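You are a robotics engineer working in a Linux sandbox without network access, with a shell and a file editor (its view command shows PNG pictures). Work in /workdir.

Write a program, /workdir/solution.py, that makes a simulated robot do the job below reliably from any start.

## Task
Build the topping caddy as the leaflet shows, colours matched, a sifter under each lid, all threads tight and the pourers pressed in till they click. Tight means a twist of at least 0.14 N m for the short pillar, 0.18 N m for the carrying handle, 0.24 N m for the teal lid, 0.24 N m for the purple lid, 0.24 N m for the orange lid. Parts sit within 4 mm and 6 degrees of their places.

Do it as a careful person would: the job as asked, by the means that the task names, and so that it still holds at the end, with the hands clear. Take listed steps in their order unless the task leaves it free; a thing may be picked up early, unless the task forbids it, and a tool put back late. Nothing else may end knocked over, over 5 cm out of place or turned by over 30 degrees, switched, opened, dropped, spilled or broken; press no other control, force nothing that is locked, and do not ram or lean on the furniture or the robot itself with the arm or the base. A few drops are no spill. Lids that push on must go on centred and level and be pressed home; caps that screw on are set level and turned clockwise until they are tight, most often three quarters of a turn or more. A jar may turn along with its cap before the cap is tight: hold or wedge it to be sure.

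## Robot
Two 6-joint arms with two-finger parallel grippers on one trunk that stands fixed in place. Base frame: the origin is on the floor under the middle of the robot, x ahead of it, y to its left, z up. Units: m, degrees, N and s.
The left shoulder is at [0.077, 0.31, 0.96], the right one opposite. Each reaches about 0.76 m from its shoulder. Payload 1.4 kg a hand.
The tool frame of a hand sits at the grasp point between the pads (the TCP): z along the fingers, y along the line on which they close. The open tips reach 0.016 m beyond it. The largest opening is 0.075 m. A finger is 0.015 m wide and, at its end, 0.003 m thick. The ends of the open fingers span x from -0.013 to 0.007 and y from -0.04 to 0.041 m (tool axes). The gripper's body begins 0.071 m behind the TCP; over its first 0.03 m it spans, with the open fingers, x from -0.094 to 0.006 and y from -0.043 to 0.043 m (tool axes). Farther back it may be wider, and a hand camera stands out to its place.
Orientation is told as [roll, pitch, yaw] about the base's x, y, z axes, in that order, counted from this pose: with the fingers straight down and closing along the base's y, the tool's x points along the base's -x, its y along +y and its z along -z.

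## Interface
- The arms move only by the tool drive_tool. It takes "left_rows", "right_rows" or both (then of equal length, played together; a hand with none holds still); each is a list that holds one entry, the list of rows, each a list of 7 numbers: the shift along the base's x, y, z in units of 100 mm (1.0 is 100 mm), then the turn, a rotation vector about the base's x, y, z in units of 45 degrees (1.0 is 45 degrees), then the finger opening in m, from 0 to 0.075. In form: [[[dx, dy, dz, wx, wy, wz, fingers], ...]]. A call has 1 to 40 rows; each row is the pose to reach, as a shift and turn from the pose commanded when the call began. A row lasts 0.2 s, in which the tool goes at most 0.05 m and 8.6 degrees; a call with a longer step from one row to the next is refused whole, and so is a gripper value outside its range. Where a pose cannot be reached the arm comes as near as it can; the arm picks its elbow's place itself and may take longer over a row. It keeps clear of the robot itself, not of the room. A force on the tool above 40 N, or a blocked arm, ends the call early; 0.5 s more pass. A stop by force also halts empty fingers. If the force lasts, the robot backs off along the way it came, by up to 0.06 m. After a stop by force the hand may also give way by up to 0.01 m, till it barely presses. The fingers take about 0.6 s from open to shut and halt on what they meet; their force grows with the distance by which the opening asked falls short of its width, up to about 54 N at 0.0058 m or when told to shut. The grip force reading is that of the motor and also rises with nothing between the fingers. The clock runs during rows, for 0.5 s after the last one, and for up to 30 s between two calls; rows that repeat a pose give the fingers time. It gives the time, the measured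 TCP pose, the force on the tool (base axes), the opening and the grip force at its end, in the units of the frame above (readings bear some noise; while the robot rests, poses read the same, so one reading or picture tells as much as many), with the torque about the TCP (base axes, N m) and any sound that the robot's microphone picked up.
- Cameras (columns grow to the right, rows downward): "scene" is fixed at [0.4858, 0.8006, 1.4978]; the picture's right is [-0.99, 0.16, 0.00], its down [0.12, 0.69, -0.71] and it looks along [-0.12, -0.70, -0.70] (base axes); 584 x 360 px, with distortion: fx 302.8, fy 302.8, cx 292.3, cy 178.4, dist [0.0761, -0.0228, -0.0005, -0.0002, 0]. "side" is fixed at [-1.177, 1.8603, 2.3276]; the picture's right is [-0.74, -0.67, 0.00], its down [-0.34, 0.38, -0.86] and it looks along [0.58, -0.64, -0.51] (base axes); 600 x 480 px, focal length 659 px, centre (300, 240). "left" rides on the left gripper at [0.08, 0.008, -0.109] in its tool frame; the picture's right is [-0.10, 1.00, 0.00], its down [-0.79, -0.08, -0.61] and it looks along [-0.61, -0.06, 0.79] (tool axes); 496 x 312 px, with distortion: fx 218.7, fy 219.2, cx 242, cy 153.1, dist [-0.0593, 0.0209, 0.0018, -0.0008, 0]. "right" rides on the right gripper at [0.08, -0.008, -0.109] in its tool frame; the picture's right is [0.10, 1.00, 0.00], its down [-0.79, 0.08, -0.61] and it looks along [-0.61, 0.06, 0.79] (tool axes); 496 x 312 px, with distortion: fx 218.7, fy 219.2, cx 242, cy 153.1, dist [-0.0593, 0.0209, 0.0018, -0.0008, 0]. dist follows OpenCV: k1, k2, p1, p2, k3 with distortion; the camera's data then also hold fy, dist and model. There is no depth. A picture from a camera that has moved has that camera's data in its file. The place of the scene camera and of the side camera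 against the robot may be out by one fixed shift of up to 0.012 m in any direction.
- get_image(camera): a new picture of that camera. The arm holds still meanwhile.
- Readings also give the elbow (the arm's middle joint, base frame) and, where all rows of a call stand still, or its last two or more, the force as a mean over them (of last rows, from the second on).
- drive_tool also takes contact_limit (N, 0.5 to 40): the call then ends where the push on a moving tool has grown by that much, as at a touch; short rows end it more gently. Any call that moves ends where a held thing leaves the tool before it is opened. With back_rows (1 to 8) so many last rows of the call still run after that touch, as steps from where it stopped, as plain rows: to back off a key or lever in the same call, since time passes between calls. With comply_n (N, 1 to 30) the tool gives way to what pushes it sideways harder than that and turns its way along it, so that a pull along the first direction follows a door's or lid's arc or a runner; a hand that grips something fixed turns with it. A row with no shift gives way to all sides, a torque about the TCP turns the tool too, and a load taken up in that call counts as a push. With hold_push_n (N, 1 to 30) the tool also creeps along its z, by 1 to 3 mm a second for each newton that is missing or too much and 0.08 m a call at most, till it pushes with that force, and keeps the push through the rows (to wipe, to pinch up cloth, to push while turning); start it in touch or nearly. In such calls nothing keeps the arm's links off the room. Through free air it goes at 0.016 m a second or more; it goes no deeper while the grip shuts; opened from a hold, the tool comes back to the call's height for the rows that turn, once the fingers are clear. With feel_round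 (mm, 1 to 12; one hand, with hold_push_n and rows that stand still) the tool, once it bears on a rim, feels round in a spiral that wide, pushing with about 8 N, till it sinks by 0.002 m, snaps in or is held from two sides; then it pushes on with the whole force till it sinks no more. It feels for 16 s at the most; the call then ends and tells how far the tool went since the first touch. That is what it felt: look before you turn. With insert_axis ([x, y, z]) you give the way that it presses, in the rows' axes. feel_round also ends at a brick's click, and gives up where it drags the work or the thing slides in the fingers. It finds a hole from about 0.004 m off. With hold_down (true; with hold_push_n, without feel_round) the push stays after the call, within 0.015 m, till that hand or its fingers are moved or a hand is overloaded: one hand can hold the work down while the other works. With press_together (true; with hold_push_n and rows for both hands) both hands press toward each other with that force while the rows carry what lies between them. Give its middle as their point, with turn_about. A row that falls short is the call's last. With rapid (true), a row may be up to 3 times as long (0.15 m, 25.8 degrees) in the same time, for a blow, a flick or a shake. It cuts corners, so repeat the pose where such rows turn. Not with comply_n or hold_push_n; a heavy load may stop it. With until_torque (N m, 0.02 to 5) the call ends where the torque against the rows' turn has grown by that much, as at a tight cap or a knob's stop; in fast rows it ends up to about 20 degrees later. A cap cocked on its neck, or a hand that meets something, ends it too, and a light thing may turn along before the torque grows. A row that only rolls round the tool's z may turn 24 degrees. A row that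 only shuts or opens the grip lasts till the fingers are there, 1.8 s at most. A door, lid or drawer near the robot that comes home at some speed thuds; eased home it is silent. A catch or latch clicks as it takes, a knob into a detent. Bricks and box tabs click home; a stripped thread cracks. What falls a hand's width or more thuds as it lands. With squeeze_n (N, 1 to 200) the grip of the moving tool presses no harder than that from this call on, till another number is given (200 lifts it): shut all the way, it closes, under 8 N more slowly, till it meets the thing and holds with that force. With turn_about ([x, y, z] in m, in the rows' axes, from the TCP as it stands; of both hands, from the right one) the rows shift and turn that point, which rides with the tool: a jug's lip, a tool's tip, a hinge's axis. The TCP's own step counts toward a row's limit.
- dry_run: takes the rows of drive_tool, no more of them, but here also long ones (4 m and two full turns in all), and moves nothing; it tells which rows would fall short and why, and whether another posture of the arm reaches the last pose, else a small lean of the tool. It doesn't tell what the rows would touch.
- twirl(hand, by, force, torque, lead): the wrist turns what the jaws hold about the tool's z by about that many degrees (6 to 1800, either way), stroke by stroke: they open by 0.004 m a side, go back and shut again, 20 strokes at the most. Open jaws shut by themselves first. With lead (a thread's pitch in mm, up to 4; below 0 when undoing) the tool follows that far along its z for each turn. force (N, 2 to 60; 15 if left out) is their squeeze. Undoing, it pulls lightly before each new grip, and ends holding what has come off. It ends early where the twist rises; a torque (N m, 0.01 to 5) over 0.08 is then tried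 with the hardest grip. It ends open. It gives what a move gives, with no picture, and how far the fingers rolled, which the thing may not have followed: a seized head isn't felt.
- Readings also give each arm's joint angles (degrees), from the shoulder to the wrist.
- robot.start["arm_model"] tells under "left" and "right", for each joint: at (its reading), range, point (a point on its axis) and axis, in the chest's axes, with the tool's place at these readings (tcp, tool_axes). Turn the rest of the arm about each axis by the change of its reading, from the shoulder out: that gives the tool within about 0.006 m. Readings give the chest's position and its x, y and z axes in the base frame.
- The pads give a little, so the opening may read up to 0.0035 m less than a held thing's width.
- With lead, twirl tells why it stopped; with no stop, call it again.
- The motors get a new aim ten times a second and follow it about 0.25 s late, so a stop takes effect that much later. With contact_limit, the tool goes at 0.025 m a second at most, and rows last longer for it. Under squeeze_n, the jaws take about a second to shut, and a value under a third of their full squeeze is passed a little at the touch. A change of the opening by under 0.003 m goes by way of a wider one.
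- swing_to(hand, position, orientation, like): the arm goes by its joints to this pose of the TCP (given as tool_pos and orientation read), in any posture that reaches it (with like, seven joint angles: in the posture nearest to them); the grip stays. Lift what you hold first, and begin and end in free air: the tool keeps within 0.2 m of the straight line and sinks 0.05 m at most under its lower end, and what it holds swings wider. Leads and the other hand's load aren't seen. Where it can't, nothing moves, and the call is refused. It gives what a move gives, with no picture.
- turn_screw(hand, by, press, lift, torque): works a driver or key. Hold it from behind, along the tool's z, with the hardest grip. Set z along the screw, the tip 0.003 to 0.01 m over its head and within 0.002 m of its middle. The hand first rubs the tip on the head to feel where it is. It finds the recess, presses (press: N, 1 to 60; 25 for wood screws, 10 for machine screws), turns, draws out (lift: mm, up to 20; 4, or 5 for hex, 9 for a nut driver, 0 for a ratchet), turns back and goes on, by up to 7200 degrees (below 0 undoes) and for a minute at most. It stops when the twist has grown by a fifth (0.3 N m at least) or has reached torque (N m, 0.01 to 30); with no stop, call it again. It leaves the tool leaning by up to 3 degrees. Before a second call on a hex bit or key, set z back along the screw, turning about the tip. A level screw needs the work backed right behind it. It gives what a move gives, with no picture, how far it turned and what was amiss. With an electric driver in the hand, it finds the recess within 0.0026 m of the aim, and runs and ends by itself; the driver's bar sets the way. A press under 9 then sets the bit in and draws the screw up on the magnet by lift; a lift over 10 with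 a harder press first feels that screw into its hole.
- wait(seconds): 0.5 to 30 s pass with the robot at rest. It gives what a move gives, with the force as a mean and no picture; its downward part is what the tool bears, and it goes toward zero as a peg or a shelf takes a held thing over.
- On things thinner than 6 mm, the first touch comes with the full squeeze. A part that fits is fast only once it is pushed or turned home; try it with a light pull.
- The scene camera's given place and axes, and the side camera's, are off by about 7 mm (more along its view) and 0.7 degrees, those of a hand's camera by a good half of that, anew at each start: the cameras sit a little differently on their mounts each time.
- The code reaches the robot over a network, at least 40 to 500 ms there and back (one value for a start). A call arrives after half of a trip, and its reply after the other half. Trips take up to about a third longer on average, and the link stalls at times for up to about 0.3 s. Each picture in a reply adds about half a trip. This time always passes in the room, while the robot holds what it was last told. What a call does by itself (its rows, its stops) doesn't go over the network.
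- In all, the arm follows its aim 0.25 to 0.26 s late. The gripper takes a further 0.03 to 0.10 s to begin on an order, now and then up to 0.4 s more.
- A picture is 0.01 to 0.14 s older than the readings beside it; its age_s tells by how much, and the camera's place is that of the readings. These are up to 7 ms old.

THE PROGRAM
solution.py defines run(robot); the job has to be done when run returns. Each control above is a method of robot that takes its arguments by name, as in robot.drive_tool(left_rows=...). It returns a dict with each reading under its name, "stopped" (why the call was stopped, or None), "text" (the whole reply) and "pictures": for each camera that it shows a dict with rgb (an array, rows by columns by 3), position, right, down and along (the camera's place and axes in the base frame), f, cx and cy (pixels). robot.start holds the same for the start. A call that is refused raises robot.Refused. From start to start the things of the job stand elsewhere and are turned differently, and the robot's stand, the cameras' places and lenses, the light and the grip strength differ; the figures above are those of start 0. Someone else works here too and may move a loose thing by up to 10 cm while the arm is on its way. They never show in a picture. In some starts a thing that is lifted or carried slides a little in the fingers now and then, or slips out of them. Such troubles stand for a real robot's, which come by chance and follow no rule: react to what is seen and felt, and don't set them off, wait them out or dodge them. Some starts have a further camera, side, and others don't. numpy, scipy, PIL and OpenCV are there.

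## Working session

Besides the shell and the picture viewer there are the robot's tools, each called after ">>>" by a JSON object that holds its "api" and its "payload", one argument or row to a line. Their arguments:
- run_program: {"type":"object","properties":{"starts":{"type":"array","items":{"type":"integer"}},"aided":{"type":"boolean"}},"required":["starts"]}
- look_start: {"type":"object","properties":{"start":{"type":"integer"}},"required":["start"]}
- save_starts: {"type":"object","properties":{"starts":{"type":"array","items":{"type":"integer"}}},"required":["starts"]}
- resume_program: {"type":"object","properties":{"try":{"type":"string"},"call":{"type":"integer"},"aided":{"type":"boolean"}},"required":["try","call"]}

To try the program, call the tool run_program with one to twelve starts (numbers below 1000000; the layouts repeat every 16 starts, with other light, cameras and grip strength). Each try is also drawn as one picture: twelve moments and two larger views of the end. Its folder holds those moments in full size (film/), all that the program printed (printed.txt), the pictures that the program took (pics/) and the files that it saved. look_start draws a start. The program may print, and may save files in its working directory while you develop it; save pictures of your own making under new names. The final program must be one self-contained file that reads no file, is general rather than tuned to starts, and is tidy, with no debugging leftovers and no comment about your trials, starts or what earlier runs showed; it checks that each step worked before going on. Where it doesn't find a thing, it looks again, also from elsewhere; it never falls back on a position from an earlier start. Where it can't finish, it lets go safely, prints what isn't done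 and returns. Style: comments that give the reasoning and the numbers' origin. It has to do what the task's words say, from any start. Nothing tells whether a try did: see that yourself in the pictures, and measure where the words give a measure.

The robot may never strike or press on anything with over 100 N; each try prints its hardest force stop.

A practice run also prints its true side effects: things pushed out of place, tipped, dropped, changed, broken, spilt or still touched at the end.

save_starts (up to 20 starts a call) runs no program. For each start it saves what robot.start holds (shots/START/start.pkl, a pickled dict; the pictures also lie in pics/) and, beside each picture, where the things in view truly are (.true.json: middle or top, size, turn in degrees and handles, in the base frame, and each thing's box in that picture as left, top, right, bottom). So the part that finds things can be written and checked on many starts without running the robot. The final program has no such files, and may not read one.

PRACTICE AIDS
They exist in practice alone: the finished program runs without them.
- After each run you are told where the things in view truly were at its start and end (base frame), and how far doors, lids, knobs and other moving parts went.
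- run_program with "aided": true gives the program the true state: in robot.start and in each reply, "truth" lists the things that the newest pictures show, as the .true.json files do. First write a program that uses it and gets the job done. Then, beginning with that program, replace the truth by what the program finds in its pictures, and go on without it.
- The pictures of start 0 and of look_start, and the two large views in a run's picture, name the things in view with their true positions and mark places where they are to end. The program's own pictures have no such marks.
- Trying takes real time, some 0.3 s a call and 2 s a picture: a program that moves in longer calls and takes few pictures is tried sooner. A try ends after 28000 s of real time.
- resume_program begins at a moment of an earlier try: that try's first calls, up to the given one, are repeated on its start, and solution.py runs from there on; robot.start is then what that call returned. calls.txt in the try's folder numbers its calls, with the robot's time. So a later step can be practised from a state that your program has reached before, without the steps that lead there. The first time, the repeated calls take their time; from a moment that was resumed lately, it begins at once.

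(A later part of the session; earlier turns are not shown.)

```bash
cd /workdir; sed -n 1,290p src/h_skills.py
```

```text
# -------------------------------------------------------------------- skills

# A part is pinched `height` above its foot, with the point of the pads that lies `depth` beyond the TCP.
# The fingers creep in a little as they bed down, and by more where the pillar turns a flat to them.
Grip = namedtuple('Grip', 'height depth width creep', defaults=[1.1 * MM])
GRIPS = {kind: [Grip(*np.array(g) * MM) for g in grips] for kind, grips in {
    'base': [(43.3, 7, 24.5, 4), (189.3, 2, 31.4)], 'pillar': [(19, 7, 24.5, 4)], 'plate': [(17, 8, 30, 2)],
    'handle': [(117, 2, 31.4)], 'cruet': [(82, 0, 46), (127, 6, 23.2)], 'pourer': [(24, 8, 25.2)], 'shaker': [(68, 0, 46)],
    'sifter': [(17.5, 9, 42)], 'lid': [(14, 6, 51.6)], 'closed shaker': [(86, 6, 51.6)]}.items()}
WEIGHTS = {'base': 4.7, 'pillar': 0.3, 'plate': 1.5, 'handle': 0.4, 'cruet': 1, 'pourer': 0.1, 'shaker': 0.7,
           'sifter': 0.1, 'lid': 0.1, 'closed shaker': 0.9}     # N, from how far the arm sags under them
LEANS, TURNS = np.arange(0, 86, 7.5) * DEG, np.arange(-120, 121, 7.5) * DEG
SIDE_LEANS = np.arange(-105, 121, 7.5) * DEG    # from a lying part's axis; farther round, the hand would touch its foot
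EASY = 0.5              # a plan with this score keeps some 6 mm and 5 degrees to spare
STANDOFF = 45 * MM      # from here the hand's camera sees a part just beyond the fingertips
LIFT, HOVER = 30 * MM, 15 * MM      # a part is raised by this much, and brought this high over its entry
# A thread's drag grows over its last 30 degrees, to about 0.12 N m over the asked twist; then comes a hard stop.
SPARE_TWIST = 0.1       # over the asked twist: the reading holds 0.04 N m of friction and 0.03 of noise
STOP_TWIST = 0.23       # and this much over it is only read at the stop
LONGEST_THREAD = 2600 * DEG     # 4 mm at a pitch of 1 mm, a turn to find its start, and half as much again
TOUCH = 1.5             # N: enough to keep a part down on its seat, too little to shift the base
HOLD_DOWN = 8.0         # N: pressed on the bench like this, the base stays put until a thread is at its stop
STEP = 7 * MM           # a part is let down by so much at a time; if it meets a rim, that makes 2 to 4 N
# Where a part that stays on a rim is tried next, in units of its seat's play. These leave no gap for the hole to hide in.
PECKS = np.array([r * rot(Z * 2 * np.pi * k / n) @ X for r, n in ((1.2, 6), (2.3, 9)) for k in range(n)])
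PLAY = 14 * MM          # the fingers open this much wider than a part
# Where on the bench the cameras look for parts.
STATIONS = {'left': [(0.50, 0.06), (0.39, 0.20), (0.39, 0.32), (0.40, 0.45), (0.58, 0.38)],
            'right': [(0.50, 0.06), (0.39, -0.10), (0.38, -0.22), (0.39, -0.33), (0.55, -0.26), (0.67, -0.12), (0.67, -0.28)]}
SIGHTS = np.array([(0, 58), (30, 48), (-30, 62), (50, 40), (-50, 40)]) * DEG     # heading and elevation, round by round

Hold = namedtuple('Hold', 'arm grip lean heading')


def hold_pose(hold, foot, turn=0.0):
    """The tool pose in which a hand holds an upright part whose foot is at that point."""
    T = hand_pose(foot + Z * hold.grip.height, hold.heading + turn, hold.lean)
    return shifted(T, -hold.grip.depth * T[:3, 2])


def hold_on(hold, T):
    """The same for a part at the pose T, which may lean or lie: the hand is tipped along with it."""
    return tipped(T) @ hold_pose(hold, np.zeros(3))


def backed_off(T, way=STANDOFF):
    """T drawn back halfway between straight up and along the fingers."""
    return shifted(T, way * unit(Z - T[:3, 2]))


def opening(grip):
    return min(grip.width + PLAY, OPEN)


def strokes(comfort):
    """For each of TURNS, how far the hand can go on clockwise from there."""
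    runs = np.zeros(len(TURNS))
    for i in range(1, len(TURNS)):
        runs[i] = (runs[i - 1] + TURNS[i] - TURNS[i - 1]) * (min(comfort[i - 1], comfort[i]) > 0.3)
    return runs


class Seat(namedtuple('Seat', 'parent at rest entry play slack torque axes', defaults=(0, 0, 0, np.eye(3)))):
    """Where a part's foot belongs on its parent. It comes to lie `rest` above that before it is screwed or pressed
    home, and counts as there within `slack`. At `entry` the two are just clear of each other; it goes in from
    `play` to the side."""

    def frame(self):
        return self.parent.world() if self.parent else pose()

    def world(self, above=0.0):
        return self.frame() @ pose(self.at + Z * above, self.axes)

    def offset(self, part):
        return apply(inverse(self.frame()), part.world()[:3, 3]) - self.at


def spot_at(T):
    """A seat on the bench or in the rack. There a part is let down until it touches."""
    return Seat(None, T[:3, 3], -SLIDE - STEP, LIFT - HOVER, axes=T[:3, :3])


class Worker(Mover):
    """Picks parts up and brings them to their seats."""

    def glance(self, arm, point, *wishes, **more):
        """Looks at a point, if the camera can get there."""
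        with suppress(NoWay):
            return self.look_at(arm, point, *wishes, **more)
        return {}

    def nearer_arm(self, point):
        return self.left if point[1] > 0.03 else self.right

    def survey(self, wanted):
        """Looks over the bench until each of the `wanted` parts has been seen from two places. A part that got
        lost is looked for first where it was."""
        def missing():
            return [p for p in wanted if not p.known]

        for rounds, (turn, elevation) in enumerate(SIGHTS):
            for part in missing():
                part.fallen |= rounds > 1
            lost = {arm: [p.middle()[:2] for p in missing() if p.sightings and self.nearer_arm(p.middle()) is arm] for arm in self.arms}
            for arm, places, far in [(arm, lost[arm], 0.33) for arm in self.arms] + [(arm, STATIONS[arm.side], 0.28) for arm in self.arms]:
                for x, y in places:
                    if missing():
                        self.glance(arm, (x, y, TABLE + 0.03), far, turn, elevation)
                self.confirm(arm, turn)
            unsure = [p.name for p in wanted if not p.known or p.sightings < 2]
            if not unsure:
                return
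        raise Trouble('not found: ' + ', '.join(unsure))

    def confirm(self, arm, turn):
        """Takes a closer look at the parts on this arm's side that have been seen only once."""
        for part in self.parts:
            if part.known and part.sightings < 2 and self.nearer_arm(part.middle()) is arm:
                if not self.glance(arm, part.middle(), 0.2 + part.shape.size / 2, turn + 15 * DEG, ignore=[part]).get(part):
                    part.known = False
        self.park(arm)

    def comfort(self, arm, paths, width, ignore, support):
        """For paths (n, steps, 4, 4): 1 where all along there is room to spare, down to 0 where there is none."""
        q = arm.solve(paths)
        score = np.minimum(arm.room(q).min(1) / (10 * DEG), 1)
        for step in range(paths.shape[1]):
            ok = score > 0
            if ok.any():
                score[ok] = np.minimum(score[ok], self.clearance(arm, q[ok, step], width, ignore, support) / (12 * MM))
        return score

    def holds_at(self, arm, grip, part, T, rise, support, leans=LEANS):
        """The comfort of each hold (lean, turn) on a part at the pose T that is to rise or sink by `rise`."""
        headings = arm.bearing(T[:3, 3]) + TURNS
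        # Of a lying part, the pads can only get at the two sides.
        fit = (tilt_of(T) < LYING) | (np.abs(wrap(headings - np.arctan2(T[1, 2], T[0, 2]), np.pi)) < 4 * DEG)
        score = np.zeros((len(leans), len(TURNS)))
        poses = [hold_on(Hold(arm, grip, lean, heading), T) for lean in leans for heading in headings[fit]]
        paths = np.array([[S, shifted(S, Z * rise), backed_off(S, STANDOFF / 2), backed_off(S)] for S in poses])
        ignore = self.family(part) + [self.other(arm)]
        score[:, fit] = self.comfort(arm, paths, opening(grip), ignore, support).reshape(len(leans), -1)
        return score - (score > 0) * 0.03 * (TURNS / (60 * DEG)) ** 2

    def merit(self, hold, part, comfort):
        """The hand's own camera judges a fit best at a middling lean. What has failed before counts less."""
        failures = sum(h.arm is hold.arm and abs(h.lean - hold.lean) < 10 * DEG for h in part.tried)
        return comfort * max(1 - 0.2 * ((hold.lean - 33 * DEG) / (40 * DEG)) ** 2, 0.3) * 0.6 ** failures

    def plan(self, part, seat):
        """The best holds, for taking a part and for setting it on its seat, and their score. Both have the same lean."""
        best, here, goal = (0, None, None), part.world(), seat.world()
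        rise = max(part.seat.entry + HOVER - part.seat.offset(part)[2], 0) if part.seat else LIFT
        lying = tilt_of(here) > LYING
        for arm, grip in product(self.arms, GRIPS[part.shape.kind]):
            first, last = (arm.bearing(T[:3, 3]) + TURNS for T in (here, goal))
            leans = SIDE_LEANS if lying else LEANS
            take = self.holds_at(arm, grip, part, here, rise, part.parent or self.rack, leans)
            if part is self.pillar and not lying:
                take[:, np.abs(wrap(first - yaw_of(here), PILLAR.symmetry)) > 8 * DEG] = 0
            leans, take = leans[take.max(1) > 0], take[take.max(1) > 0]
            if not len(leans):
                continue
            give = self.holds_at(arm, grip, part, goal, seat.entry + HOVER, seat.parent or self.rack, leans)
            for i, lean in enumerate(leans):
                pairs = np.minimum(take[i][:, None], give[i])
                if part is self.plate:      # it has to arrive with its holes over the pockets
                    pairs[np.abs(wrap(last - first[:, None] + yaw_of(here) - yaw_of(goal), np.pi)) > 4 * DEG] = 0
                if seat.torque:             # the thread should catch in the first stroke
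                    pairs = pairs * np.minimum(strokes(give[i]) / (90 * DEG), 1) ** 0.5
                a, b = np.unravel_index(pairs.argmax(), pairs.shape)
                hold = Hold(arm, grip, lean, first[a])
                score = self.merit(hold, part, pairs[a, b])
                if score > best[0]:
                    best = score, hold, hold._replace(heading=last[b])
        return best

    def fingers(self, arm, width, **options):
        """Opens or shuts the fingers without moving the arm."""
        return self.send(arm, [arm.command], width, **options)

    def grasp(self, hold, part):
        """Shuts the hand on a part, which the pads centre and square up between them."""
        arm, grip = hold.arm, hold.grip
        self.fingers(arm, 0.0)
        if not -5 * MM < arm.width - grip.width < 2 * MM:
            raise Trouble(f'the fingers closed to {arm.width / MM:.0f} mm on the {part.name}')

    def take_over(self, hold, part):
        """From now on the part rides with the hand, its axis midway between the pads."""
        arm, grip = hold.arm, hold.grip
        part.hand_over(arm, np.r_[0.4 * MM, 3 * MM, 0.4 * MM, 2 * DEG, 0.5 * DEG, 2 * DEG])
        axis = part.local[:3, 2]
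        J = np.zeros((2, len(self.belief.cov)))
        J[:, part.slot] = lever(axis * grip.height)[1], lever(axis)[1] - np.eye(6)[1]
        self.belief.observe(J, -np.array([apply(part.local, Z * grip.height)[1], axis[1]]), [0.25 * MM, 0.3 * DEG])
        arm.held, arm.in_hand, arm.pinch, arm.slid = part, part.local, arm.width - grip.creep, False
        arm.load = sum(WEIGHTS[p.shape.kind] for p in self.family(part))

    def check_held(self, arm, eye=None):
        """Looks at the held part, and again with more doubt if it is not as it was."""
        for scale in (1, 6):
            arm.allow_slip(scale)
            if self.look(eye or arm, [arm.held])[arm.held] is not False:
                break

    def approach(self, hold, part):
        """Brings the open hand to a part, makes sure by sight that it is still there, and shuts the fingers on it."""
        arm = hold.arm
        self.note('plan', part, hold)  # DEV
        part.tried.append(hold)
        self.park(self.other(arm))
        self.travel(arm, backed_off(hold_on(hold, part.world())), opening(hold.grip))
        self.seen.clear()
        for doubt in (0, 6):
            self.belief.loosen(part.bottom().slot, spread(doubt, 0, 0, doubt))
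            self.look(arm, self.family(part))
            if self.shows(part.bottom()):
                return self.close_in(hold, part, hold_on(hold, part.world()))
        part.known = part.parent is not None
        raise Trouble(f'the {part.name} is not where it was')

    def close_in(self, hold, part, T):
        self.glide(hold.arm, backed_off(T, 25 * MM))
        self.glide(hold.arm, T, 0.04)
        self.settle(hold.arm, T, 1.6 * MM)
        self.grasp(hold, part)

    def pick(self, hold, part):
        arm = hold.arm
        self.approach(hold, part)
        arm.origin = hold, part.world()
        self.take_over(hold, part)
        if part.seat:
            self.lift_out(hold, part, part.seat)
        else:
            self.glide(arm, shifted(arm.world(), Z * LIFT), 0.04)

    def tool_for(self, hold, part, seat, above):
        """The tool pose that puts the held part so high above a seat, turned about its axis to suit the hold's heading."""
        place = seat.world(above)
        T = place @ inverse(part.local)
        turn = wrap(hold.heading - heading_of(inverse(tipped(place)) @ T))
        if part in (self.base, self.plate):     # these have to face the way that is asked
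            turn -= wrap(turn, part.shape.symmetry)
        return turned(T, place[:3, 3], place[:3, 2] * turn)

    def guide(self, hold, part, seat, above):
        """Moves the held part to that height above a seat, slowly, as it may touch."""
        self.glide(hold.arm, self.tool_for(hold, part, seat, above), 0.025, wrench=np.zeros(6))
        return seat.offset(part)[2]

    def doubt(self, part, seat):
        """How unsure it is where the part's foot is over its seat: the largest spread, and its heading."""
        spreads, ways = np.linalg.eigh(self.covariance(part, seat.parent)[:2, :2])
        return np.sqrt(spreads[1]), np.arctan2(ways[1, 1], ways[0, 1])

    def line_up(self, hold, part, seat, least_views):
        """Lines the held part up over its seat. A camera tells little along its line of sight, so if need be
        the other hand's camera goes to look across the way that is least sure."""
        arm, watcher, point = hold.arm, self.other(hold.arm), seat.world(seat.entry + 5 * MM)[:3, 3]
        self.seen.clear()
        self.check_held(arm)
        for views in range(3):
            doubt, way = self.doubt(part, seat)
            self.note('doubt', doubt, way)  # DEV
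            if self.shows(part) and self.shows(self.base) and views >= least_views and doubt < seat.play * 0.6:
                break
            if views and not self.shows(part):
                arm.allow_slip(15)
            self.glance(watcher, point, 0.18, way + np.pi / 2 - watcher.bearing(point), 30 * DEG,
                        ignore=[part, seat.parent], radius=min(part.shape.radius, 25 * MM))
            if self.shows(part) and self.doubt(part, seat)[0] > 0.9 * doubt:    # another look from there would not help
                break
        self.park(watcher)      # the robot would not let the holding wrist sink close by it
        if not self.shows(part):
            self.mistrust(arm)
        if not self.shows(self.base):
            raise Trouble('the caddy is not where it was')
        T = self.tool_for(hold, part, seat, seat.entry + 4 * MM)
        self.glide(arm, T, 0.03)
        self.settle(arm, T, min(seat.play * 0.7, 1.2 * MM))

    def sink(self, hold, part, seat):
        """Lets the part down in short steps, so that it never bears hard on anything. Gives the height at which it stays."""
        height, bottom = seat.offset(part)[2], seat.rest - 3 * MM
        while True:
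            before, height = height, self.guide(hold, part, seat, max(height - STEP, bottom))
```

```bash
cd /workdir; sed -n 291,560p src/h_skills.py
```

```text
            if before - STEP < bottom or before - height < STEP / 3:
                self.note('lowered', hold.arm, part, seat, height)  # DEV
                return height

    def stir(self, arm, T):
        """Presses lightly while the hand spirals 3 mm out from T and back, so that a part on a rim finds its hole."""
        t = np.linspace(0, 1, 38)[1:, None]
        spiral = 3 * MM * np.minimum(t / 0.8, (1 - t) / 0.2) * (X * np.cos(8 * np.pi * t) + Y * np.sin(8 * np.pi * t))
        self.drive(arm, arm.solve([shifted(T, v) for v in spiral]), wrench=np.r_[-Z * TOUCH, 0, 0, 0])

    def lower(self, hold, part, seat):
        """Lets the part down to its seat. If it stays on a rim it is stirred there, then lifted a little and tried
        at points round about. True if it got all the way."""
        arm, aim, rim, pecks = hold.arm, seat, np.inf, []
        while (height := self.sink(hold, part, aim)) > seat.rest + seat.slack:
            if height < rim - 5 * MM:
                if rim < np.inf:        # it has got past an earlier rim, so it is on the seat's axis
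                    self.belief.observe(part.relative_jacobian(seat.parent)[:2], (seat.world(height) - part.world())[:2, 3],
                                        [seat.play / 2] * 2)
                self.belief.loosen(part.slot, spread(1.5, 1.5, 0, 0))
                aim, rim, pecks = seat, height, list(PECKS * seat.play)
                self.stir(arm, self.tool_for(hold, part, seat, rim - 1.5 * MM))
            elif pecks:
                last, aim = aim, seat._replace(at=seat.at + pecks.pop(0))
                hop = [self.tool_for(hold, part, s, rim + 3 * MM) for s in (last, last, aim, aim)]
                self.drive(arm, arm.solve(hop), wrench=np.zeros(6))
            else:
                return False
        return True

    def lift_out(self, hold, part, seat):
        """Straightens the part up over its seat and draws it out in steps, so that a jam cannot lift the caddy."""
        height = self.guide(hold, part, seat, seat.offset(part)[2])
        while height < seat.entry + 3 * MM:
            before, height = height, self.guide(hold, part, seat, height + 12 * MM)
            if height < before + 3 * MM:
                self.take_as_seated(part, seat, 2)
                hold.arm.held = None
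                raise Trouble(f'the {part.name} is jammed')
        self.glide(hold.arm, self.tool_for(hold, part, seat, seat.entry + HOVER), 0.03)

    def insert(self, hold, part, seat):
        """Carries the held part to its seat and lets it down there. If it stays on a rim, it is lifted and aimed anew."""
        self.travel(hold.arm, self.tool_for(hold, part, seat, seat.entry + HOVER))
        for attempt in range(3):
            self.line_up(hold, part, seat, attempt > 0)
            if self.lower(hold, part, seat):
                return self.set_in(hold.arm, seat)
            self.lift_out(hold, part, seat)
            self.belief.loosen(part.slot, spread(1, 1, 1, 1))
            self.belief.loosen(seat.parent.slot, spread(1, 0.1, 0.1, 0.3))
        raise Trouble(f'the {part.name} does not go in')

    def set_in(self, arm, seat):
        """The held part has got down to its seat, which from here on tells where it is."""
        part, across = arm.held, seat.play / MM / 3
        self.belief.observe(part.relative_jacobian(seat.parent)[:3], seat.world(seat.rest)[:3, 3] - part.world()[:3, 3],
                            spread(2 * across, 2, 0, 0)[:3])
        self.take_as_seated(part, seat, across)
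        arm.held = None

    def take_as_seated(self, part, seat, across):
        """Puts a part on its seat in the belief. It sinks by `rest` as it is fastened, and turns if it has a thread."""
        yaw = yaw_of(inverse(seat.world()) @ part.world())
        part.put(seat.parent, upright(seat.at + Z * seat.rest / 2, yaw), spread(across, 0.3 + seat.rest / MM / 4, 0.4, 15 if seat.torque else 2))
        part.seat = seat

    def relax(self, arm):
        """Stops pushing and bearing, so that the arm will not spring off when the fingers open."""
        arm.load = 0.0
        self.glide(arm, arm.world(), wrench=np.zeros(6))

    def open_hand(self, hold):
        self.relax(hold.arm)
        self.fingers(hold.arm, opening(hold.grip))
        self.seen.clear()

    def wind(self, arm, axis, angle, speed, wrench, lead_in=0, **options):
        """Turns the hand about the upright through the point `axis`, at `speed` (rad/s), after `lead_in` rows at rest."""
        n = int(abs(angle) / (speed * ROW)) + 1
        poses = [turned(arm.world(), axis, Z * angle * t) for t in np.r_[[0] * lead_in, np.arange(1, n + 1) / n, 1, 1]]
        return self.drive(arm, arm.solve(poses), wrench=wrench, **options)

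    def stroke(self, hold, part):
        """The hold from which the hand can turn the seated part farthest, and the heading at which it ends."""
        arm, foot = hold.arm, part.world()[:3, 3]
        comfort = self.holds_at(arm, hold.grip, part, pose(foot), 0, part.parent)
        runs = np.minimum([strokes(row) for row in comfort], 135 * DEG)
        i, k = np.unravel_index(np.argmax(runs - 0.5 * np.abs(LEANS - hold.lean)[:, None] - 0.05 * np.abs(TURNS - runs / 2)), runs.shape)
        if not runs[i, k]:
            raise Trouble(f'there is no room to turn the {part.name}')
        start = arm.bearing(foot) + TURNS[k]
        return hold._replace(lean=LEANS[i], heading=start), start - runs[i, k]

    def feel(self, hold, part):
        """The soft arm gives way to a seated part until the pads are centred on it, which tells where its axis is."""
        arm, up = hold.arm, part.world()[:3, 2] * hold.grip.height
        across, way = arm.world()[:3, 1], part.world()[:3, 3] + up - arm.world()[:3, 3]
        self.belief.loosen((part.parent if part.shape.kind == 'lid' else self.base).slot, spread(0.5, 0, 0, 0.2))
        J = across @ (lever(up) @ part.relative_jacobian(arm))[:3]
        self.belief.observe(J[None], np.array([-way @ across]), [0.5 * MM])
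        self.note('feel', way @ across)  # DEV

    def regrip(self, hold, part):
        """Takes a new hold on a seated part. Where the straight way there is tight or tilts the fingers, it goes round."""
        arm, T = hold.arm, hold_pose(hold, part.world()[:3, 3])
        self.open_hand(hold)
        way = between(arm.world(), T, np.linspace(0, 1, 19))
        comfort = self.comfort(arm, way[:, None], opening(hold.grip), self.family(part) + [self.other(arm)], part.parent)
        if np.abs(way[:, 2, 1]).max() > 4 * DEG or comfort.min() < min(0.25, *comfort[[0, -1]] - 0.08):
            self.note('round', arm, part, np.abs(way[:, 2, 1]).max() / DEG, comfort)  # DEV
            self.glide(arm, backed_off(arm.world()))
            self.travel(arm, backed_off(T))
            self.close_in(hold, part, T)
        else:
            self.glide(arm, T, 0.09)
            self.grasp(hold, part)
        self.feel(hold, part)

    def tighten(self, arm, part, end):
        """Turns on in short steps till the thread is at its stop. False if it still runs or the stroke ends."""
        twist, firm, begun, push = 0.0, 0, heading_of(arm.world()), 0 if part.carrier() else HOLD_DOWN
        while wrap(heading_of(arm.world()) - end) > 0 and wrap(begun - heading_of(arm.world())) < 60 * DEG:
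            step = (5 if twist < part.seat.torque + SPARE_TWIST else 3.5) * DEG
            reply = self.wind(arm, part.world()[:3, 3], -step, 20 * DEG, np.r_[0, 0, -push, 0, 0, -max(twist, 0)])
            twist = reply[arm.side + '_ft_torque'][2]
            self.note('twist', arm, part, twist)  # DEV
            firm += twist > part.seat.torque + SPARE_TWIST
            if twist > part.seat.torque + STOP_TWIST or firm > 4:
                return True
        return False

    def first_stroke(self, hold, part):
        """The heading up to which the hand can turn a seated part as it holds it now."""
        arm, foot = hold.arm, part.world()[:3, 3]
        comfort = self.holds_at(arm, hold.grip, part, pose(foot), 0, part.parent)[np.argmin(np.abs(LEANS - hold.lean))]
        return hold.heading - strokes(comfort)[np.argmin(np.abs(TURNS + arm.bearing(foot) - hold.heading))]

    def screw(self, hold, part, end, next_stroke):
        """Turns a part clockwise, stroke by stroke, until it is tight. The first stroke ends at the heading `end`."""
        arm, run, push = hold.arm, 0.0, 0 if part.carrier() else TOUCH
        while run < LONGEST_THREAD:
            run += max(wrap(heading_of(arm.world()) - end), 45 * DEG)
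            while wrap(heading_of(arm.world()) - end) > 8 * DEG:
                reply = self.wind(arm, part.world()[:3, 3], wrap(end - heading_of(arm.world())), 35 * DEG,
                                  np.r_[0, 0, -push, 0, 0, 0], until_torque=0.2)
                self.note('stroke', arm, part)  # DEV
                self.feel(hold, part)
                if not reply['stopped']:
                    break
                if self.tighten(arm, part, end):
                    self.fasten(arm, part)
                    return hold
            hold, end = next_stroke
            self.regrip(hold, part)
        raise Trouble(f'the {part.name} does not get tight')

    def fasten(self, arm, part):
        """The part is home now, and the pillar has turned to where the pads hold it best."""
        part.put(part.parent, upright(part.seat.at, heading_of(arm.world()) - yaw_of(part.parent.world())), spread(0.3, 0.3, 0.3, 4))
        part.fast = True

    def leave(self, hold, part):
        """Lets go of a part, draws back and looks at it."""
        self.open_hand(hold)
        self.belief.loosen(part.bottom().slot, spread(1, 0, 0, 0.5))
        self.glide(hold.arm, backed_off(hold.arm.world()))
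        self.look(hold.arm, self.family(part))

    def set_down(self, hold, part, spot):
        """Lets the held part down on the bench or in the rack till it touches. The fingers stay shut."""
        arm = hold.arm
        self.travel(arm, self.tool_for(hold, part, spot, LIFT))
        self.check_held(arm)
        self.settle(arm, self.tool_for(hold, part, spot, 20 * MM))
        height = self.sink(hold, part, spot)
        arm.held, part.seat = None, None
        if arm.slid or abs(height) > 8 * MM:    # there is no telling whether it will stand
            return self.lose(part)
        self.belief.observe(part.jacobian()[2:3], np.array([-height]), [2 * MM])
        if tilt_of(T := part.world()) > LYING:      # it may roll a little
            return part.hand_over(None, spread(4, 1.5, 3, 3))
        part.hand_over(None, spread(1.4, 0, 0, 2))
        self.belief.replace(part.slot, np.eye(len(self.belief.cov))[part.slot] * np.c_[[1, 1, 0, 0, 0, 1]], spread(0, 0.3, 0.2, 0))
        part.local = upright(np.r_[T[:2, 3], spot.at[2]], yaw_of(T))

    def carry(self, part, take, give, spot):
        """Moves a part to another spot on the bench."""
        self.pick(take, part)
        self.set_down(give, part, spot)
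        self.leave(give, part)
        if not self.shows(part):
            raise Trouble(f'the {part.name} is not where it was put')
        part.tried.pop()

    def free_spots(self, part, R=np.eye(3)):
        """Places on the bench with room for a part that has the axes R, well apart from each other, the best first."""
        shape, half = part.shape, R[:, 2] * part.shape.height / 2
        middle = TABLE + (half[2] if R[2, 2] > 0.5 else shape.radius)
        places = np.array([(x, y, middle) for x in np.arange(0.35, 0.6, 0.02) for y in np.arange(-0.36, 0.4, 0.02)])
        gaps = np.min([p.gaps(places + k * half) for p in self.things() if p.bottom() is not part for k in (-1, 0, 1)], 0)
        # The arms reach best near the middle of the bench's edge.
        order, found = np.argsort((np.abs(places[:, 1]) + places[:, 0]) / 4 - np.minimum(gaps, 0.08)), []
        for place in places[order[gaps[order] > shape.radius + 10 * MM]]:
            if all(length(place - other) > 60 * MM for other in found):
                found.append(place)
        return [spot_at(pose(place - half, R)) for place in found]

    def stage(self, part, seat, score):
        """Moves a part to a free spot, if from there it can be taken to its seat clearly better than with that score."""
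        here, least, best, spots = part.local, 1.5 * score, None, self.free_spots(part)[:16]
        if tilt_of(here) > LYING:       # it may first have to be laid where, and how, a hand can stand it up
            spots += [spot for yaw in np.arange(0, 360, 45) * DEG for spot in self.free_spots(part, on_its_side(yaw))[:5]]
        for spot in spots:
            part.local = spot.world()
            onward = self.plan(part, seat)[0]
            part.local = here
            if onward > least:
                there, *holds = self.plan(part, spot)
                if there > least:
                    least, best = min(there, onward), (*holds, spot)
            if best and least > EASY:
                break
        if best:
            self.carry(part, *best)
        return bool(best)

    def put_back(self, arm):
        """Returns the held part to where it came from or, failing that, to a free spot."""
        part, (hold, T) = arm.held, arm.origin
        if part.seat and not arm.slid:
            with suppress(Trouble):
                self.insert(hold, part, part.seat)
        if not arm.held:
            return
        home = spot_at(T)
        if arm.room(arm.solve(self.tool_for(hold, part, home, 0))) < 0:       # then the picture of it has misled
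            part.put(arm, arm.in_hand, spread(2, 2, 3, 3))
        choices = [(hold._replace(heading=arm.bearing(spot.at)), spot) for spot in self.free_spots(part)]
        if not part.seat:       # a part that has slid may topple, so it is not taken back among the others
            choices.insert(len(choices) if arm.slid and length(home.offset(part)[:2]) > 30 * MM else 0, (hold, home))
        for hold, spot in choices:
            with suppress(NoWay):
                return self.set_down(hold, part, spot)
        raise Trouble(f'there is nowhere to put the {part.name} down')

    def let_go(self, arm):
        """Frees a hand, whatever it was doing."""
        if arm.held:
            self.put_back(arm)
        gripping = arm.aim == 0
        if gripping or self.clearance(arm, arm.posture()[None])[0] < MARGIN:
            self.relax(arm)
            if gripping:
                self.fingers(arm, min(arm.width + PLAY, OPEN))
            with suppress(NoWay):
                self.glide(arm, backed_off(arm.world()), 0.04)
```

```bash
cd /workdir; cat src/i_job.py; cat dev/build.py
```

```text
# ----------------------------------------------------------------------- job

# Where the base is moved to (x, y, turn). There both arms reach every pocket, with room to turn the lids.
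WORK_PLACE = np.array([0.43, -0.03, -103 * DEG])
LID_PUSH = np.array([4.0, 9.0])     # N along the fingers and down: then a shaker stays put while its thread runs
LID_RUN = 680 * DEG     # how far a lid turns before it is snug
FOOT_GRIP = Grip(*np.array([14, 6, 45.4, 3]) * MM)      # so low on a shaker, one hand leaves the other room at the lid
# The hand at the lid turns through this much. Its heading stays 120 to 240 degrees from that of the hand
# at the foot, which keeps the two 12 mm apart.
LAST_STROKE = 50 * DEG
FACINGS = np.array([170, 190, 205, 220, 240]) * DEG
TRIES = 6               # at each step
Meeting = namedtuple('Meeting', 'foot heading facing')
# `seat` gives the part's seat when the time has come; `on_the_way` is done while it is in the air, `finish` once it
# lies there. A step without a seat only checks that the part still sits right.
Step = namedtuple('Step', 'part seat finish on_the_way', defaults=(None, None, None))


def seat_mm(parent, at, rest, entry, play, slack=2.2, torque=0.0):
    return Seat(parent, np.array(at) * MM, *np.array([rest, entry, play, slack]) * MM, torque)


class Job(Worker):
    """The leaflet's steps, in its order."""

    def __init__(self, robot):
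        super().__init__(robot)
        self.finished = set()       # the numbers of the steps that are done

    def pocket(self, colour):
        """A jar is aimed midway between its pocket and the plate's hole over it."""
        pocket = np.r_[POCKETS[colour], POCKET_FLOOR] * MM
        holes = apply(self.plate.local, np.c_[HOLES, np.zeros(len(HOLES))])[:, :2]
        hole = holes[np.linalg.norm(holes - pocket[:2], axis=1).argmin()]
        return seat_mm(self.base, np.r_[(pocket[:2] + hole) / 2, pocket[2]] / MM, 0, 43, 2.8, 3.5)

    def steps(self):
        """Heights are in mm, from the parts' models; the twists are those that the task asks for."""
        def on(*seat, **more):
            return lambda: seat_mm(*seat, **more)

        def pocket(colour):
            return lambda: self.pocket(colour)

        # The middle jar of a row goes in first, while there is room on both sides of it.
        oils, spices = ('red', 'green', 'yellow'), ('purple', 'orange', 'teal')
        yield Step(self.pillar, on(self.base, (0, 0, 24.3), 4, 10, 1.2, torque=0.14), self.screw_in)
        yield Step(self.plate, on(self.base, (0, 0, 50.3), 0, 31, 1.6, 3))
        yield Step(self.handle, on(self.plate, (0, 0, 22), 4, 9, 1.2, torque=0.18), self.screw_in)
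        for c in oils:
            yield Step(self.cruets[c], pocket(c))
        for c in oils:
            yield Step(self.pourers[c], on(self.cruets[c], (0, 0, 120.6), 9, 14, 2), self.press)
        for c in spices:
            yield Step(self.shakers[c], pocket(c))
        for c, sifter in zip(spices, self.sifters):
            yield Step(sifter, on(self.shakers[c], (0, 0, 79.4), 0, 8, 1.6, 4.5))
        # A shaker spins in its pocket long before its lid is tight, and there is no room there for a second hand.
        # So the lid is run down in place, and the shaker is lifted out for the last twist and put back.
        for c, sifter in zip(spices, self.sifters):
            yield Step(sifter)
            yield Step(self.lids[c], on(self.shakers[c], (0, 0, 80), 3.5, 18, 1.6, torque=0.24), self.run_down)
            yield Step(self.shakers[c], pocket(c), on_the_way=self.tighten_aloft)
        for jar in (*self.shakers.values(), *self.cruets.values()):
            yield Step(jar)

    def pending(self):
        return [(number, step) for number, step in enumerate(self.steps()) if number not in self.finished]

    def reopen(self, part):
        """The last step that seated this part has to be done again, and so have the checks after it."""
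        for number, step in list(enumerate(self.steps()))[::-1]:
            if step.part is part and number in self.finished:
                self.finished.remove(number)
                if step.seat:
                    break

    def work_place(self, gain):
        """The pose for the base that is nearest to WORK_PLACE and clear of all else, or its present one unless
        a move would gain that much."""
        others = np.vstack([apply(p.world(), p.shape.skin) for p in self.things() if p.bottom() is not self.base])
        others = np.unique(np.round(others[:, :2] / (4 * MM)), axis=0) * 4 * MM @ [1, 1j]
        now = np.r_[self.base.world()[:2, 3], WORK_PLACE[2] + wrap(yaw_of(self.base.world()) - WORK_PLACE[2])]
        places = np.array([now, *(WORK_PLACE + np.array(list(product(range(-3, 9), range(-4, 11), range(-5, 10)))) * [10 * MM, 10 * MM, 4 * DEG])])
        gaps = []
        for x, y, turn in places:
            local = (others - complex(x, y)) * np.exp(-1j * turn)
            gaps.append(np.hypot(*np.maximum(np.abs([local.real, local.imag]) - BOARD[0, :, None] * MM, 0)).min())
        cost = (((places - WORK_PLACE) / [25 * MM, 35 * MM, 12 * DEG]) ** 2).sum(1) + (np.maximum(22 * MM - np.array(gaps), 0) / (9 * MM)) ** 2
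        cost[1:] += np.where(np.array(gaps[1:]) > 8 * MM, gain, np.inf)
        x, y, turn = places[np.argmin(cost)]
        return upright((x, y, TABLE), turn)

    def move_base(self):
        """Carries the base to the work place while it has a knob, the tight pillar or handle, and nothing loose on it.
        Dragged, the base would unscrew."""
        base, by_handle = self.base, self.handle.fast
        knob, count, gain = (self.handle, 4, 2.5) if by_handle else (self.pillar, 2, 0.7)
        if not knob.fast or len(self.family(base)) > count:
            return
        here, goal = base.world(), self.work_place(gain)
        turn = wrap(yaw_of(goal) - yaw_of(here))
        if length(goal[:2, 3] - here[:2, 3]) < MM and abs(turn) < DEG:
            return
        grip, best = GRIPS['base'][by_handle], (0, None)
        for arm in self.arms:
            holds = [Hold(arm, grip, lean, yaw_of(knob.world()) + a)
                     for lean in LEANS[2:7] for a in np.arange(0, 359 * DEG, knob.shape.symmetry or 20 * DEG)]
            ends = [[hold_pose(h, here[:3, 3]), hold_pose(h, goal[:3, 3], turn)] for h in holds]
            paths = np.array([[S for T in poses for S in (T, backed_off(T))] for poses in ends])
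            for hold, score in zip(holds, self.comfort(arm, paths, opening(grip), [base, knob, self.other(arm)], None)):
                score = self.merit(hold, base, score - 0.05 * abs(wrap(hold.heading - arm.bearing(goal[:3, 3]))))
                if score > best[0]:
                    best = score, hold
        if hold := best[1]:
            self.carry(base, hold, hold._replace(heading=hold.heading + turn), spot_at(goal))

    def screw_in(self, hold, part):
        part.parent.fast = True     # what is under a thread is not to be taken up again
        self.feel(hold, part)
        hold = self.screw(hold, part, self.first_stroke(hold, part), self.stroke(hold, part))
        # At the stop the base may turn along, and the plate may be dragged round a little.
        self.belief.loosen(self.base.slot, spread(1, 0, 0, 6 if part is self.pillar else 2))
        self.belief.loosen(self.plate.slot, spread(0.3, 0, 0, 2))
        return hold

    def press(self, hold, pourer):
        """Presses a pourer in, harder and harder (N) till it has snapped, and once more."""
        arm = hold.arm
        for push in (3, 6, 9, 12):
            snapped = self.snaps
            self.drive(arm, arm.solve([arm.world()] * 3), wrench=np.r_[0, 0, -push, 0, 0, 0])
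            self.note('press', arm, pourer, pourer.seat, push)  # DEV
            if snapped and push > 3:
                self.fasten(arm, pourer)
                return hold
        raise Trouble(f'the {pourer.name} does not snap in')

    def run_down(self, hold, lid):
        """Runs a lid down its thread while the shaker stands in its pocket."""
        shaker = lid.parent
        self.parts = [p for p in self.parts if p is lid or p.parent is not shaker]      # the sifter is out of sight now
        self.feel(hold, lid)
        arm, end, next_stroke, run = hold.arm, self.first_stroke(hold, lid), self.stroke(hold, lid), 0.0
        for _ in range(30):
            begun = heading_of(arm.world())
            if wrap(begun - end) > 8 * DEG:
                ahead = rot(Z * (begun + wrap(end - begun) / 2)) @ X
                self.wind(arm, lid.world()[:3, 3], wrap(end - begun), 35 * DEG, np.r_[LID_PUSH @ [ahead, -Z], 0, 0, 0], 2)
                self.note('stroke', arm, lid)  # DEV
                run += wrap(begun - heading_of(arm.world()))
            if run > LID_RUN:
                break
            hold, end = next_stroke
            self.regrip(hold, lid)
        lid.put(shaker, pose(lid.seat.at), spread(0.3, 0.5, 0.3, 15))
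        self.parts.remove(lid)      # from now on the two are seen, and taken, as one
        shaker.shape = closed_shaker_shape(lid.shape.material)
        return hold

    def meeting(self, hold, shaker):
        """Where the shaker can hang by its lid, as low as may be, for the other hand to take it by the foot."""
        arm, helper = hold.arm, self.other(hold.arm)
        options = [Meeting(np.array([x, y, TABLE + z]), -helper.sign * heading * DEG, facing) for z, heading, x, y, facing in product(
            (0.13, 0.16, 0.19, 0.22, 0.25), (105, 90, 75, 60), (0.33, 0.36, 0.39), (-0.08, -0.04, 0, 0.04, 0.08), FACINGS)]
        ignore = self.family(shaker) + self.arms
        low = [hold_pose(Hold(helper, FOOT_GRIP, np.pi / 2, m.heading), m.foot) for m in options]
        score = self.comfort(helper, np.array([[T, shifted(T, -STANDOFF * T[:3, 2])] for T in low]), opening(FOOT_GRIP), ignore, None)
        high = [[hold_pose(hold._replace(heading=m.heading + m.facing - a), m.foot) for a in (0, LAST_STROKE)] for m in options]
        score = np.minimum(score, self.comfort(arm, np.array(high), opening(hold.grip), ignore, None))
        for p in self.things():
            if p not in ignore:
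                gaps = p.shape.distance(apply(inverse(p.world()), np.array([m.foot for m in options]))) - shaker.shape.radius
                score = np.minimum(score, gaps / MARGIN)
        best = np.argmax(score - (score > 0) * [m.foot[2] - TABLE + 0.2 * abs(m.facing - np.pi - LAST_STROKE / 2) for m in options]
                         + (score > 0))
        self.note('meeting', score[best], options[best])  # DEV
        if score[best] <= 0:
            raise Trouble(f'there is no room for both hands on the {shaker.name}')
        return options[best]

    def tighten_aloft(self, whole, shaker):
        """One hand has lifted the shaker by its lid; the other holds its foot against the last twist."""
        arm, helper, lid = whole.arm, self.other(whole.arm), self.lids[shaker.shape.material]
        if lid.fast:
            return
        meeting = self.meeting(whole, shaker)
        top = Hold(arm, whole.grip._replace(height=whole.grip.height - lid.seat.at[2]), whole.lean, meeting.heading + meeting.facing)
        low, end = Hold(helper, FOOT_GRIP, np.pi / 2, meeting.heading), top.heading - LAST_STROKE
        self.travel(arm, self.tool_for(top, shaker, spot_at(pose(meeting.foot)), 0))
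        T = hold_pose(low, shaker.world()[:3, 3])
        self.travel(helper, shifted(T, -STANDOFF * T[:3, 2]), opening(FOOT_GRIP))
        self.check_held(arm, helper)
        try:
            T = hold_pose(low, shaker.world()[:3, 3])
            self.glide(helper, T, 0.04)
            self.settle(helper, T)
            self.fingers(helper, 0.0)
            if helper.width < FOOT_GRIP.width / 2:
                self.lid_came_off(top, lid)
            self.take_over(low, shaker)
            arm.held, arm.load, helper.origin = None, 0.0, (low, arm.origin[1])
            self.screw(top, lid, end, (top, end))
        finally:
            if helper.held:
                self.glide(arm, arm.world(), wrench=np.zeros(6))
                self.grasp(top, lid)
                self.take_over(whole, shaker)
                helper.held = None
            self.open_hand(low)
            self.glide(helper, shifted(helper.world(), -STANDOFF * helper.world()[:3, 2]))
        self.check_held(arm, helper)
        self.park(helper)

    def lid_came_off(self, hold, lid):
        """The hand has only the lid, and the shaker still stands in its pocket."""
        arm, shaker = hold.arm, lid.parent
        lid.hand_over(arm, spread(0.3, 0.3, 0.3, 0))
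        self.parts.append(lid)
        shaker.shape = shaker_shape(lid.shape.material)
        shaker.put(self.base, pose(shaker.seat.at), spread(1, 0.3, 0.4, 15))
        arm.held, arm.in_hand, arm.origin = lid, lid.local, (arm.origin[0]._replace(grip=hold.grip), lid.seat.world())
        self.reopen(lid)
        raise Trouble(f'the {shaker.name} does not hang from its lid')

    def seek_on_seat(self, part):
        """Looks for a part on its seat with growing doubt, at last as if it leant on a rim. True if it shows."""
        for doubt, turn in (((0, 0, 0, 0), 0), ((2, 3, 2, 5), 40), ((0, 0, 0, 0), -40), ((4, 6, 10, 5), 0)):
            if not self.shows(part):
                self.belief.loosen(part.slot, spread(*doubt))
                self.glance(self.nearer_arm(part.middle()), part.middle(), 0.2 + part.shape.size / 2, turn * DEG, ignore=self.family(part))
        return self.shows(part)

    def fault(self, part):
        """Tells what is amiss, if anything, with a part that should sit on its seat. Its step is then open again."""
        if not self.seek_on_seat(part) and part.misses:
            self.lose(part)
            self.reopen(part)
            return f'the {part.name} is not on its seat'
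        # The task allows 4 mm and 6 degrees. The jars only pass the plate if it is turned by under 2 degrees.
        askew = part is self.plate and abs(wrap(yaw_of(part.local), np.pi)) > 1.5 * DEG
        if askew or length(part.seat.offset(part)) > 4 * MM or tilt_of(part.local) > 5 * DEG:
            self.reopen(part)
            return f'the {part.name} does not sit right'
        return None

    def fit(self, step):
        """Brings a part to its seat and fastens it, or does what is left of that. Gives the hold that is still on it."""
        self.move_base()
        part, seat = step.part, step.seat()
        score, take, hold = self.plan(part, seat)
        self.note('score', part, score)  # DEV
        if score < 0.9 * EASY and not part.seat and self.stage(part, seat, score):
            score, take, hold = self.plan(part, seat)
            self.note('score', part, score)  # DEV
        if not score:
            raise Trouble(f'neither arm can get at the {part.name}')
        if part.seat and step.finish and tilt_of(part.world()) < LEANING:
            self.approach(hold, part)
        else:
            self.pick(take, part)
            if step.on_the_way:
                step.on_the_way(hold, part)
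            self.insert(hold, part, seat)
        self.checkpoint('in', hold)  # DEV
        return step.finish(hold, part) if step.finish else hold

    def do(self, number, step):
        """Does a step and checks its outcome by sight. What is fastened has been checked by feel or by ear as well."""
        if step.seat:
            hold = self.fit(step)
            self.finished.add(number)
            self.snaps = 0
            self.leave(hold, step.part)
        if step.finish and not self.shows(self.base):
            raise Trouble('the caddy is not where it was')
        if not step.finish and (fault := self.fault(step.part)):
            raise Trouble(fault)
        self.finished.add(number)
        step.part.tried = []

    def free_hands(self):
        for arm in sorted(self.arms, key=lambda a: a.held is not None):
            self.let_go(arm)
            with suppress(NoWay):
                self.park(arm)

    def find_caddy(self):
        base = self.base
        for doubt, turn in ((3, 0), (8, 30 * DEG), (20, -30 * DEG)):
            self.belief.loosen(base.slot, spread(doubt, 0, 0, 2 + doubt / 3))
            seen = self.glance(self.nearer_arm(base.middle()), base.middle(), 0.33, turn, ignore=self.family(base))
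            if seen.get(base) or seen.get(self.plate) and self.plate.seat:
                return
        base.known = False
        self.survey([base])

    def recover(self, step):
        """Frees the hands, makes sure of the caddy and of the part at hand, and finds whatever is lost."""
        part = step.part
        self.free_hands()
        self.seen.clear()
        self.find_caddy()
        if step.seat and not part.known:        # it may have fallen onto its seat
            below = part.local
            self.take_as_seated(part, step.seat(), 1.5)
            part.known, part.sightings = True, 1
            if self.seek_on_seat(part):
                part.sightings = 2
            else:
                self.lose(part)
                part.local = below
        elif part.known and not part.parent:
            self.belief.loosen(part.slot, spread(4, 0, 0, 4))
            part.sightings = 1
        for other in self.family(self.base):
            if other.seat and not other.fast and other.bottom() is self.base and (other.misses or other is part):
                self.fault(other)
        self.survey(self.parts)

    def build(self):
        """Works through the steps. Where one goes wrong, the scene is looked over and the work is taken up again."""
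        troubles, shaken = Counter(), False
        self.survey(self.parts)
        self.checkpoint('survey')  # DEV
        while self.pending():
            number, step = self.pending()[0]
            try:
                if shaken:
                    self.recover(step)
                    number, step = self.pending()[0]
                self.do(number, step)
                self.note('done', step)  # DEV
                shaken = False
            except Trouble as trouble:
                troubles[number] += 1
                if troubles[number] == TRIES:
                    raise
                print(f'{trouble}; trying again')
                self.note('trouble', trouble)  # DEV
                shaken = True

    def checkpoint(self, *what):  # DEV
        pass  # DEV


def run(robot):
    job = Job(robot)
    try:
        job.build()
        print('the caddy is built')
    except Trouble as trouble:
        print(f'giving up: {trouble}')
        print('not done or not checked:', ', '.join(dict.fromkeys(step.part.name for _, step in job.pending())))
    for _ in range(3):
        try:
            return job.free_hands()
        except Trouble as trouble:
            print(f'could not get the hands clear: {trouble}')
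# writes the self-contained /workdir/solution.py (or the path given) from src, without the DEV lines
import glob,re,sys
text=''.join(open(f).read() for f in sorted(glob.glob('/workdir/src/*.py')))
text=''.join(l for l in text.splitlines(True) if not l.rstrip().endswith('# DEV'))
text=re.sub(r'\n{4,}','\n\n\n',text).rstrip()+'\n'
text=re.sub(r'\n{3}(?= )','\n\n',text)
compile(text,'solution.py','exec')
open(sys.argv[1] if len(sys.argv)>1 else '/workdir/solution.py','w').write(text)
print(len(text.splitlines()),'lines')
```

```bash
cd /workdir; grep -n -B25 "has no attribute" runs/038_start65/log.txt | cut -c1-200 | tail -60; cat dev/x6.py
```

```text
969-[2545]    lowered lid 0.3 [ 2.6 -0.4  0.3] err ? F [-2.4, 0.3, 9.2]
970-## checkpoint survey call 2549 t=4865.0
971-[2549] score teal shaker 0.85
972-[2549] plan teal shaker left h 68 lean 68 head -34 tilt 0
973-[2551]    see l base 76/165 s 1.9 [ 0.2 -0.7 -1.1  0.2  0.2 -0. ]
974-[2551]    see l teal shaker 49/58 s 1.8 [-0.9  2.   0.7  0.6 -0.5 -0. ]
975-[2560]    meeting 0.98 [0.33 0.04 0.93] 90 205
976-Traceback (most recent call last):
977-  File "solution.py", line 7, in run
978-    try: lib.experiment(r)
979-         ~~~~~~~~~~~~~~^^^
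980-  File "x6.py", line 17, in experiment
981-    for t in json.load(open(f))['things']:
982-         ^^^^^^^^^
983-  File "/workdir/src/i_job.py", line 334, in build
984-    self.do(number, step)
985-    ~~~~~~~^^^^^^^^^^^^^^
986-  File "/workdir/src/i_job.py", line 273, in do
987-    hold = self.fit(step)
988-  File "/workdir/src/i_job.py", line 265, in fit
989-    step.on_the_way(hold, part)
990-    ~~~~~~~~~~~~~~~^^^^^^^^^^^^
991-  File "/workdir/src/i_job.py", line 190, in tighten_aloft
992-    top = Hold(arm, whole.grip._replace(height=whole.grip.height - lid.seat.at[2]), whole.lean, meeting.heading + meeting.facing)
993-                                                                   ^^^^^^^^^^^
994:AttributeError: 'NoneType' object has no attribute 'at'
# practice only: lets heavy parts fall on their way, to exercise the recovery
def experiment(r):
    b=Job(r); logged(b); rng=np.random.default_rng(int(r.start['left_tool_pos'][0]*1e4)+int(r.start['right_tool_pos'][1]*-1e4)); dropped=set(); drive=Job.drive
    PROB={'pillar':.3,'plate':.2,'handle':.3,'cruet':.3,'shaker':.35,'closed shaker':.35,'base':.1}
    def sab(s,arm,postures,widths=None,wrench=None,**o):
        p=arm.held
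        if p and sys._getframe(1).f_code.co_name=='travel' and (p,p.shape.kind) not in dropped:
            dropped.add((p,p.shape.kind))
            if rng.random()<PROB.get(p.shape.kind,0):
                k=int(rng.integers(1,len(postures)-1)); postures=(list(postures)+[postures[-1]]*3)[:k+3]; postures+=[postures[-1]]*5
                widths=np.zeros(len(postures)); widths[k:k+3]=min(arm.width+.012,OPEN); at=arm.chain(postures[k])[0][:3,3]
                try: return drive(s,arm,postures,widths,wrench,**o)
                finally: print('[%d] DROP'%len(r.log),p.name,p.shape.kind,'from',at,'->',tr(b,p))
        return drive(s,arm,postures,widths,wrench,**o)
    Job.drive=sab; globals()['TRIES']=3
    while b.pending():
        try: b.build()
        except Trouble as x:
            lost=[p for p in b.parts if not p.known] or [b.pending()[0][1].part]
            print('[%d] FATAL'%len(r.log),x,[(p.name,tr(b,p)) for p in lost])
            if any(p in(b.base,b.pillar,b.plate) for p in lost): break
            with suppress(Trouble): b.free_hands()
            for p in lost:
                gone=[p]+[q for jars,tops in((b.cruets,b.pourers),(b.shakers,b.lids),(b.shakers,dict(zip(('purple','orange','teal'),b.sifters)))) for c in jars if jars[c] is p for q in [tops[c]]]
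                b.finished|={n for n,s in b.pending() if s.part in gone}
                if not p.known and p in b.parts: b.parts.remove(p)
    b.free_hands()
```

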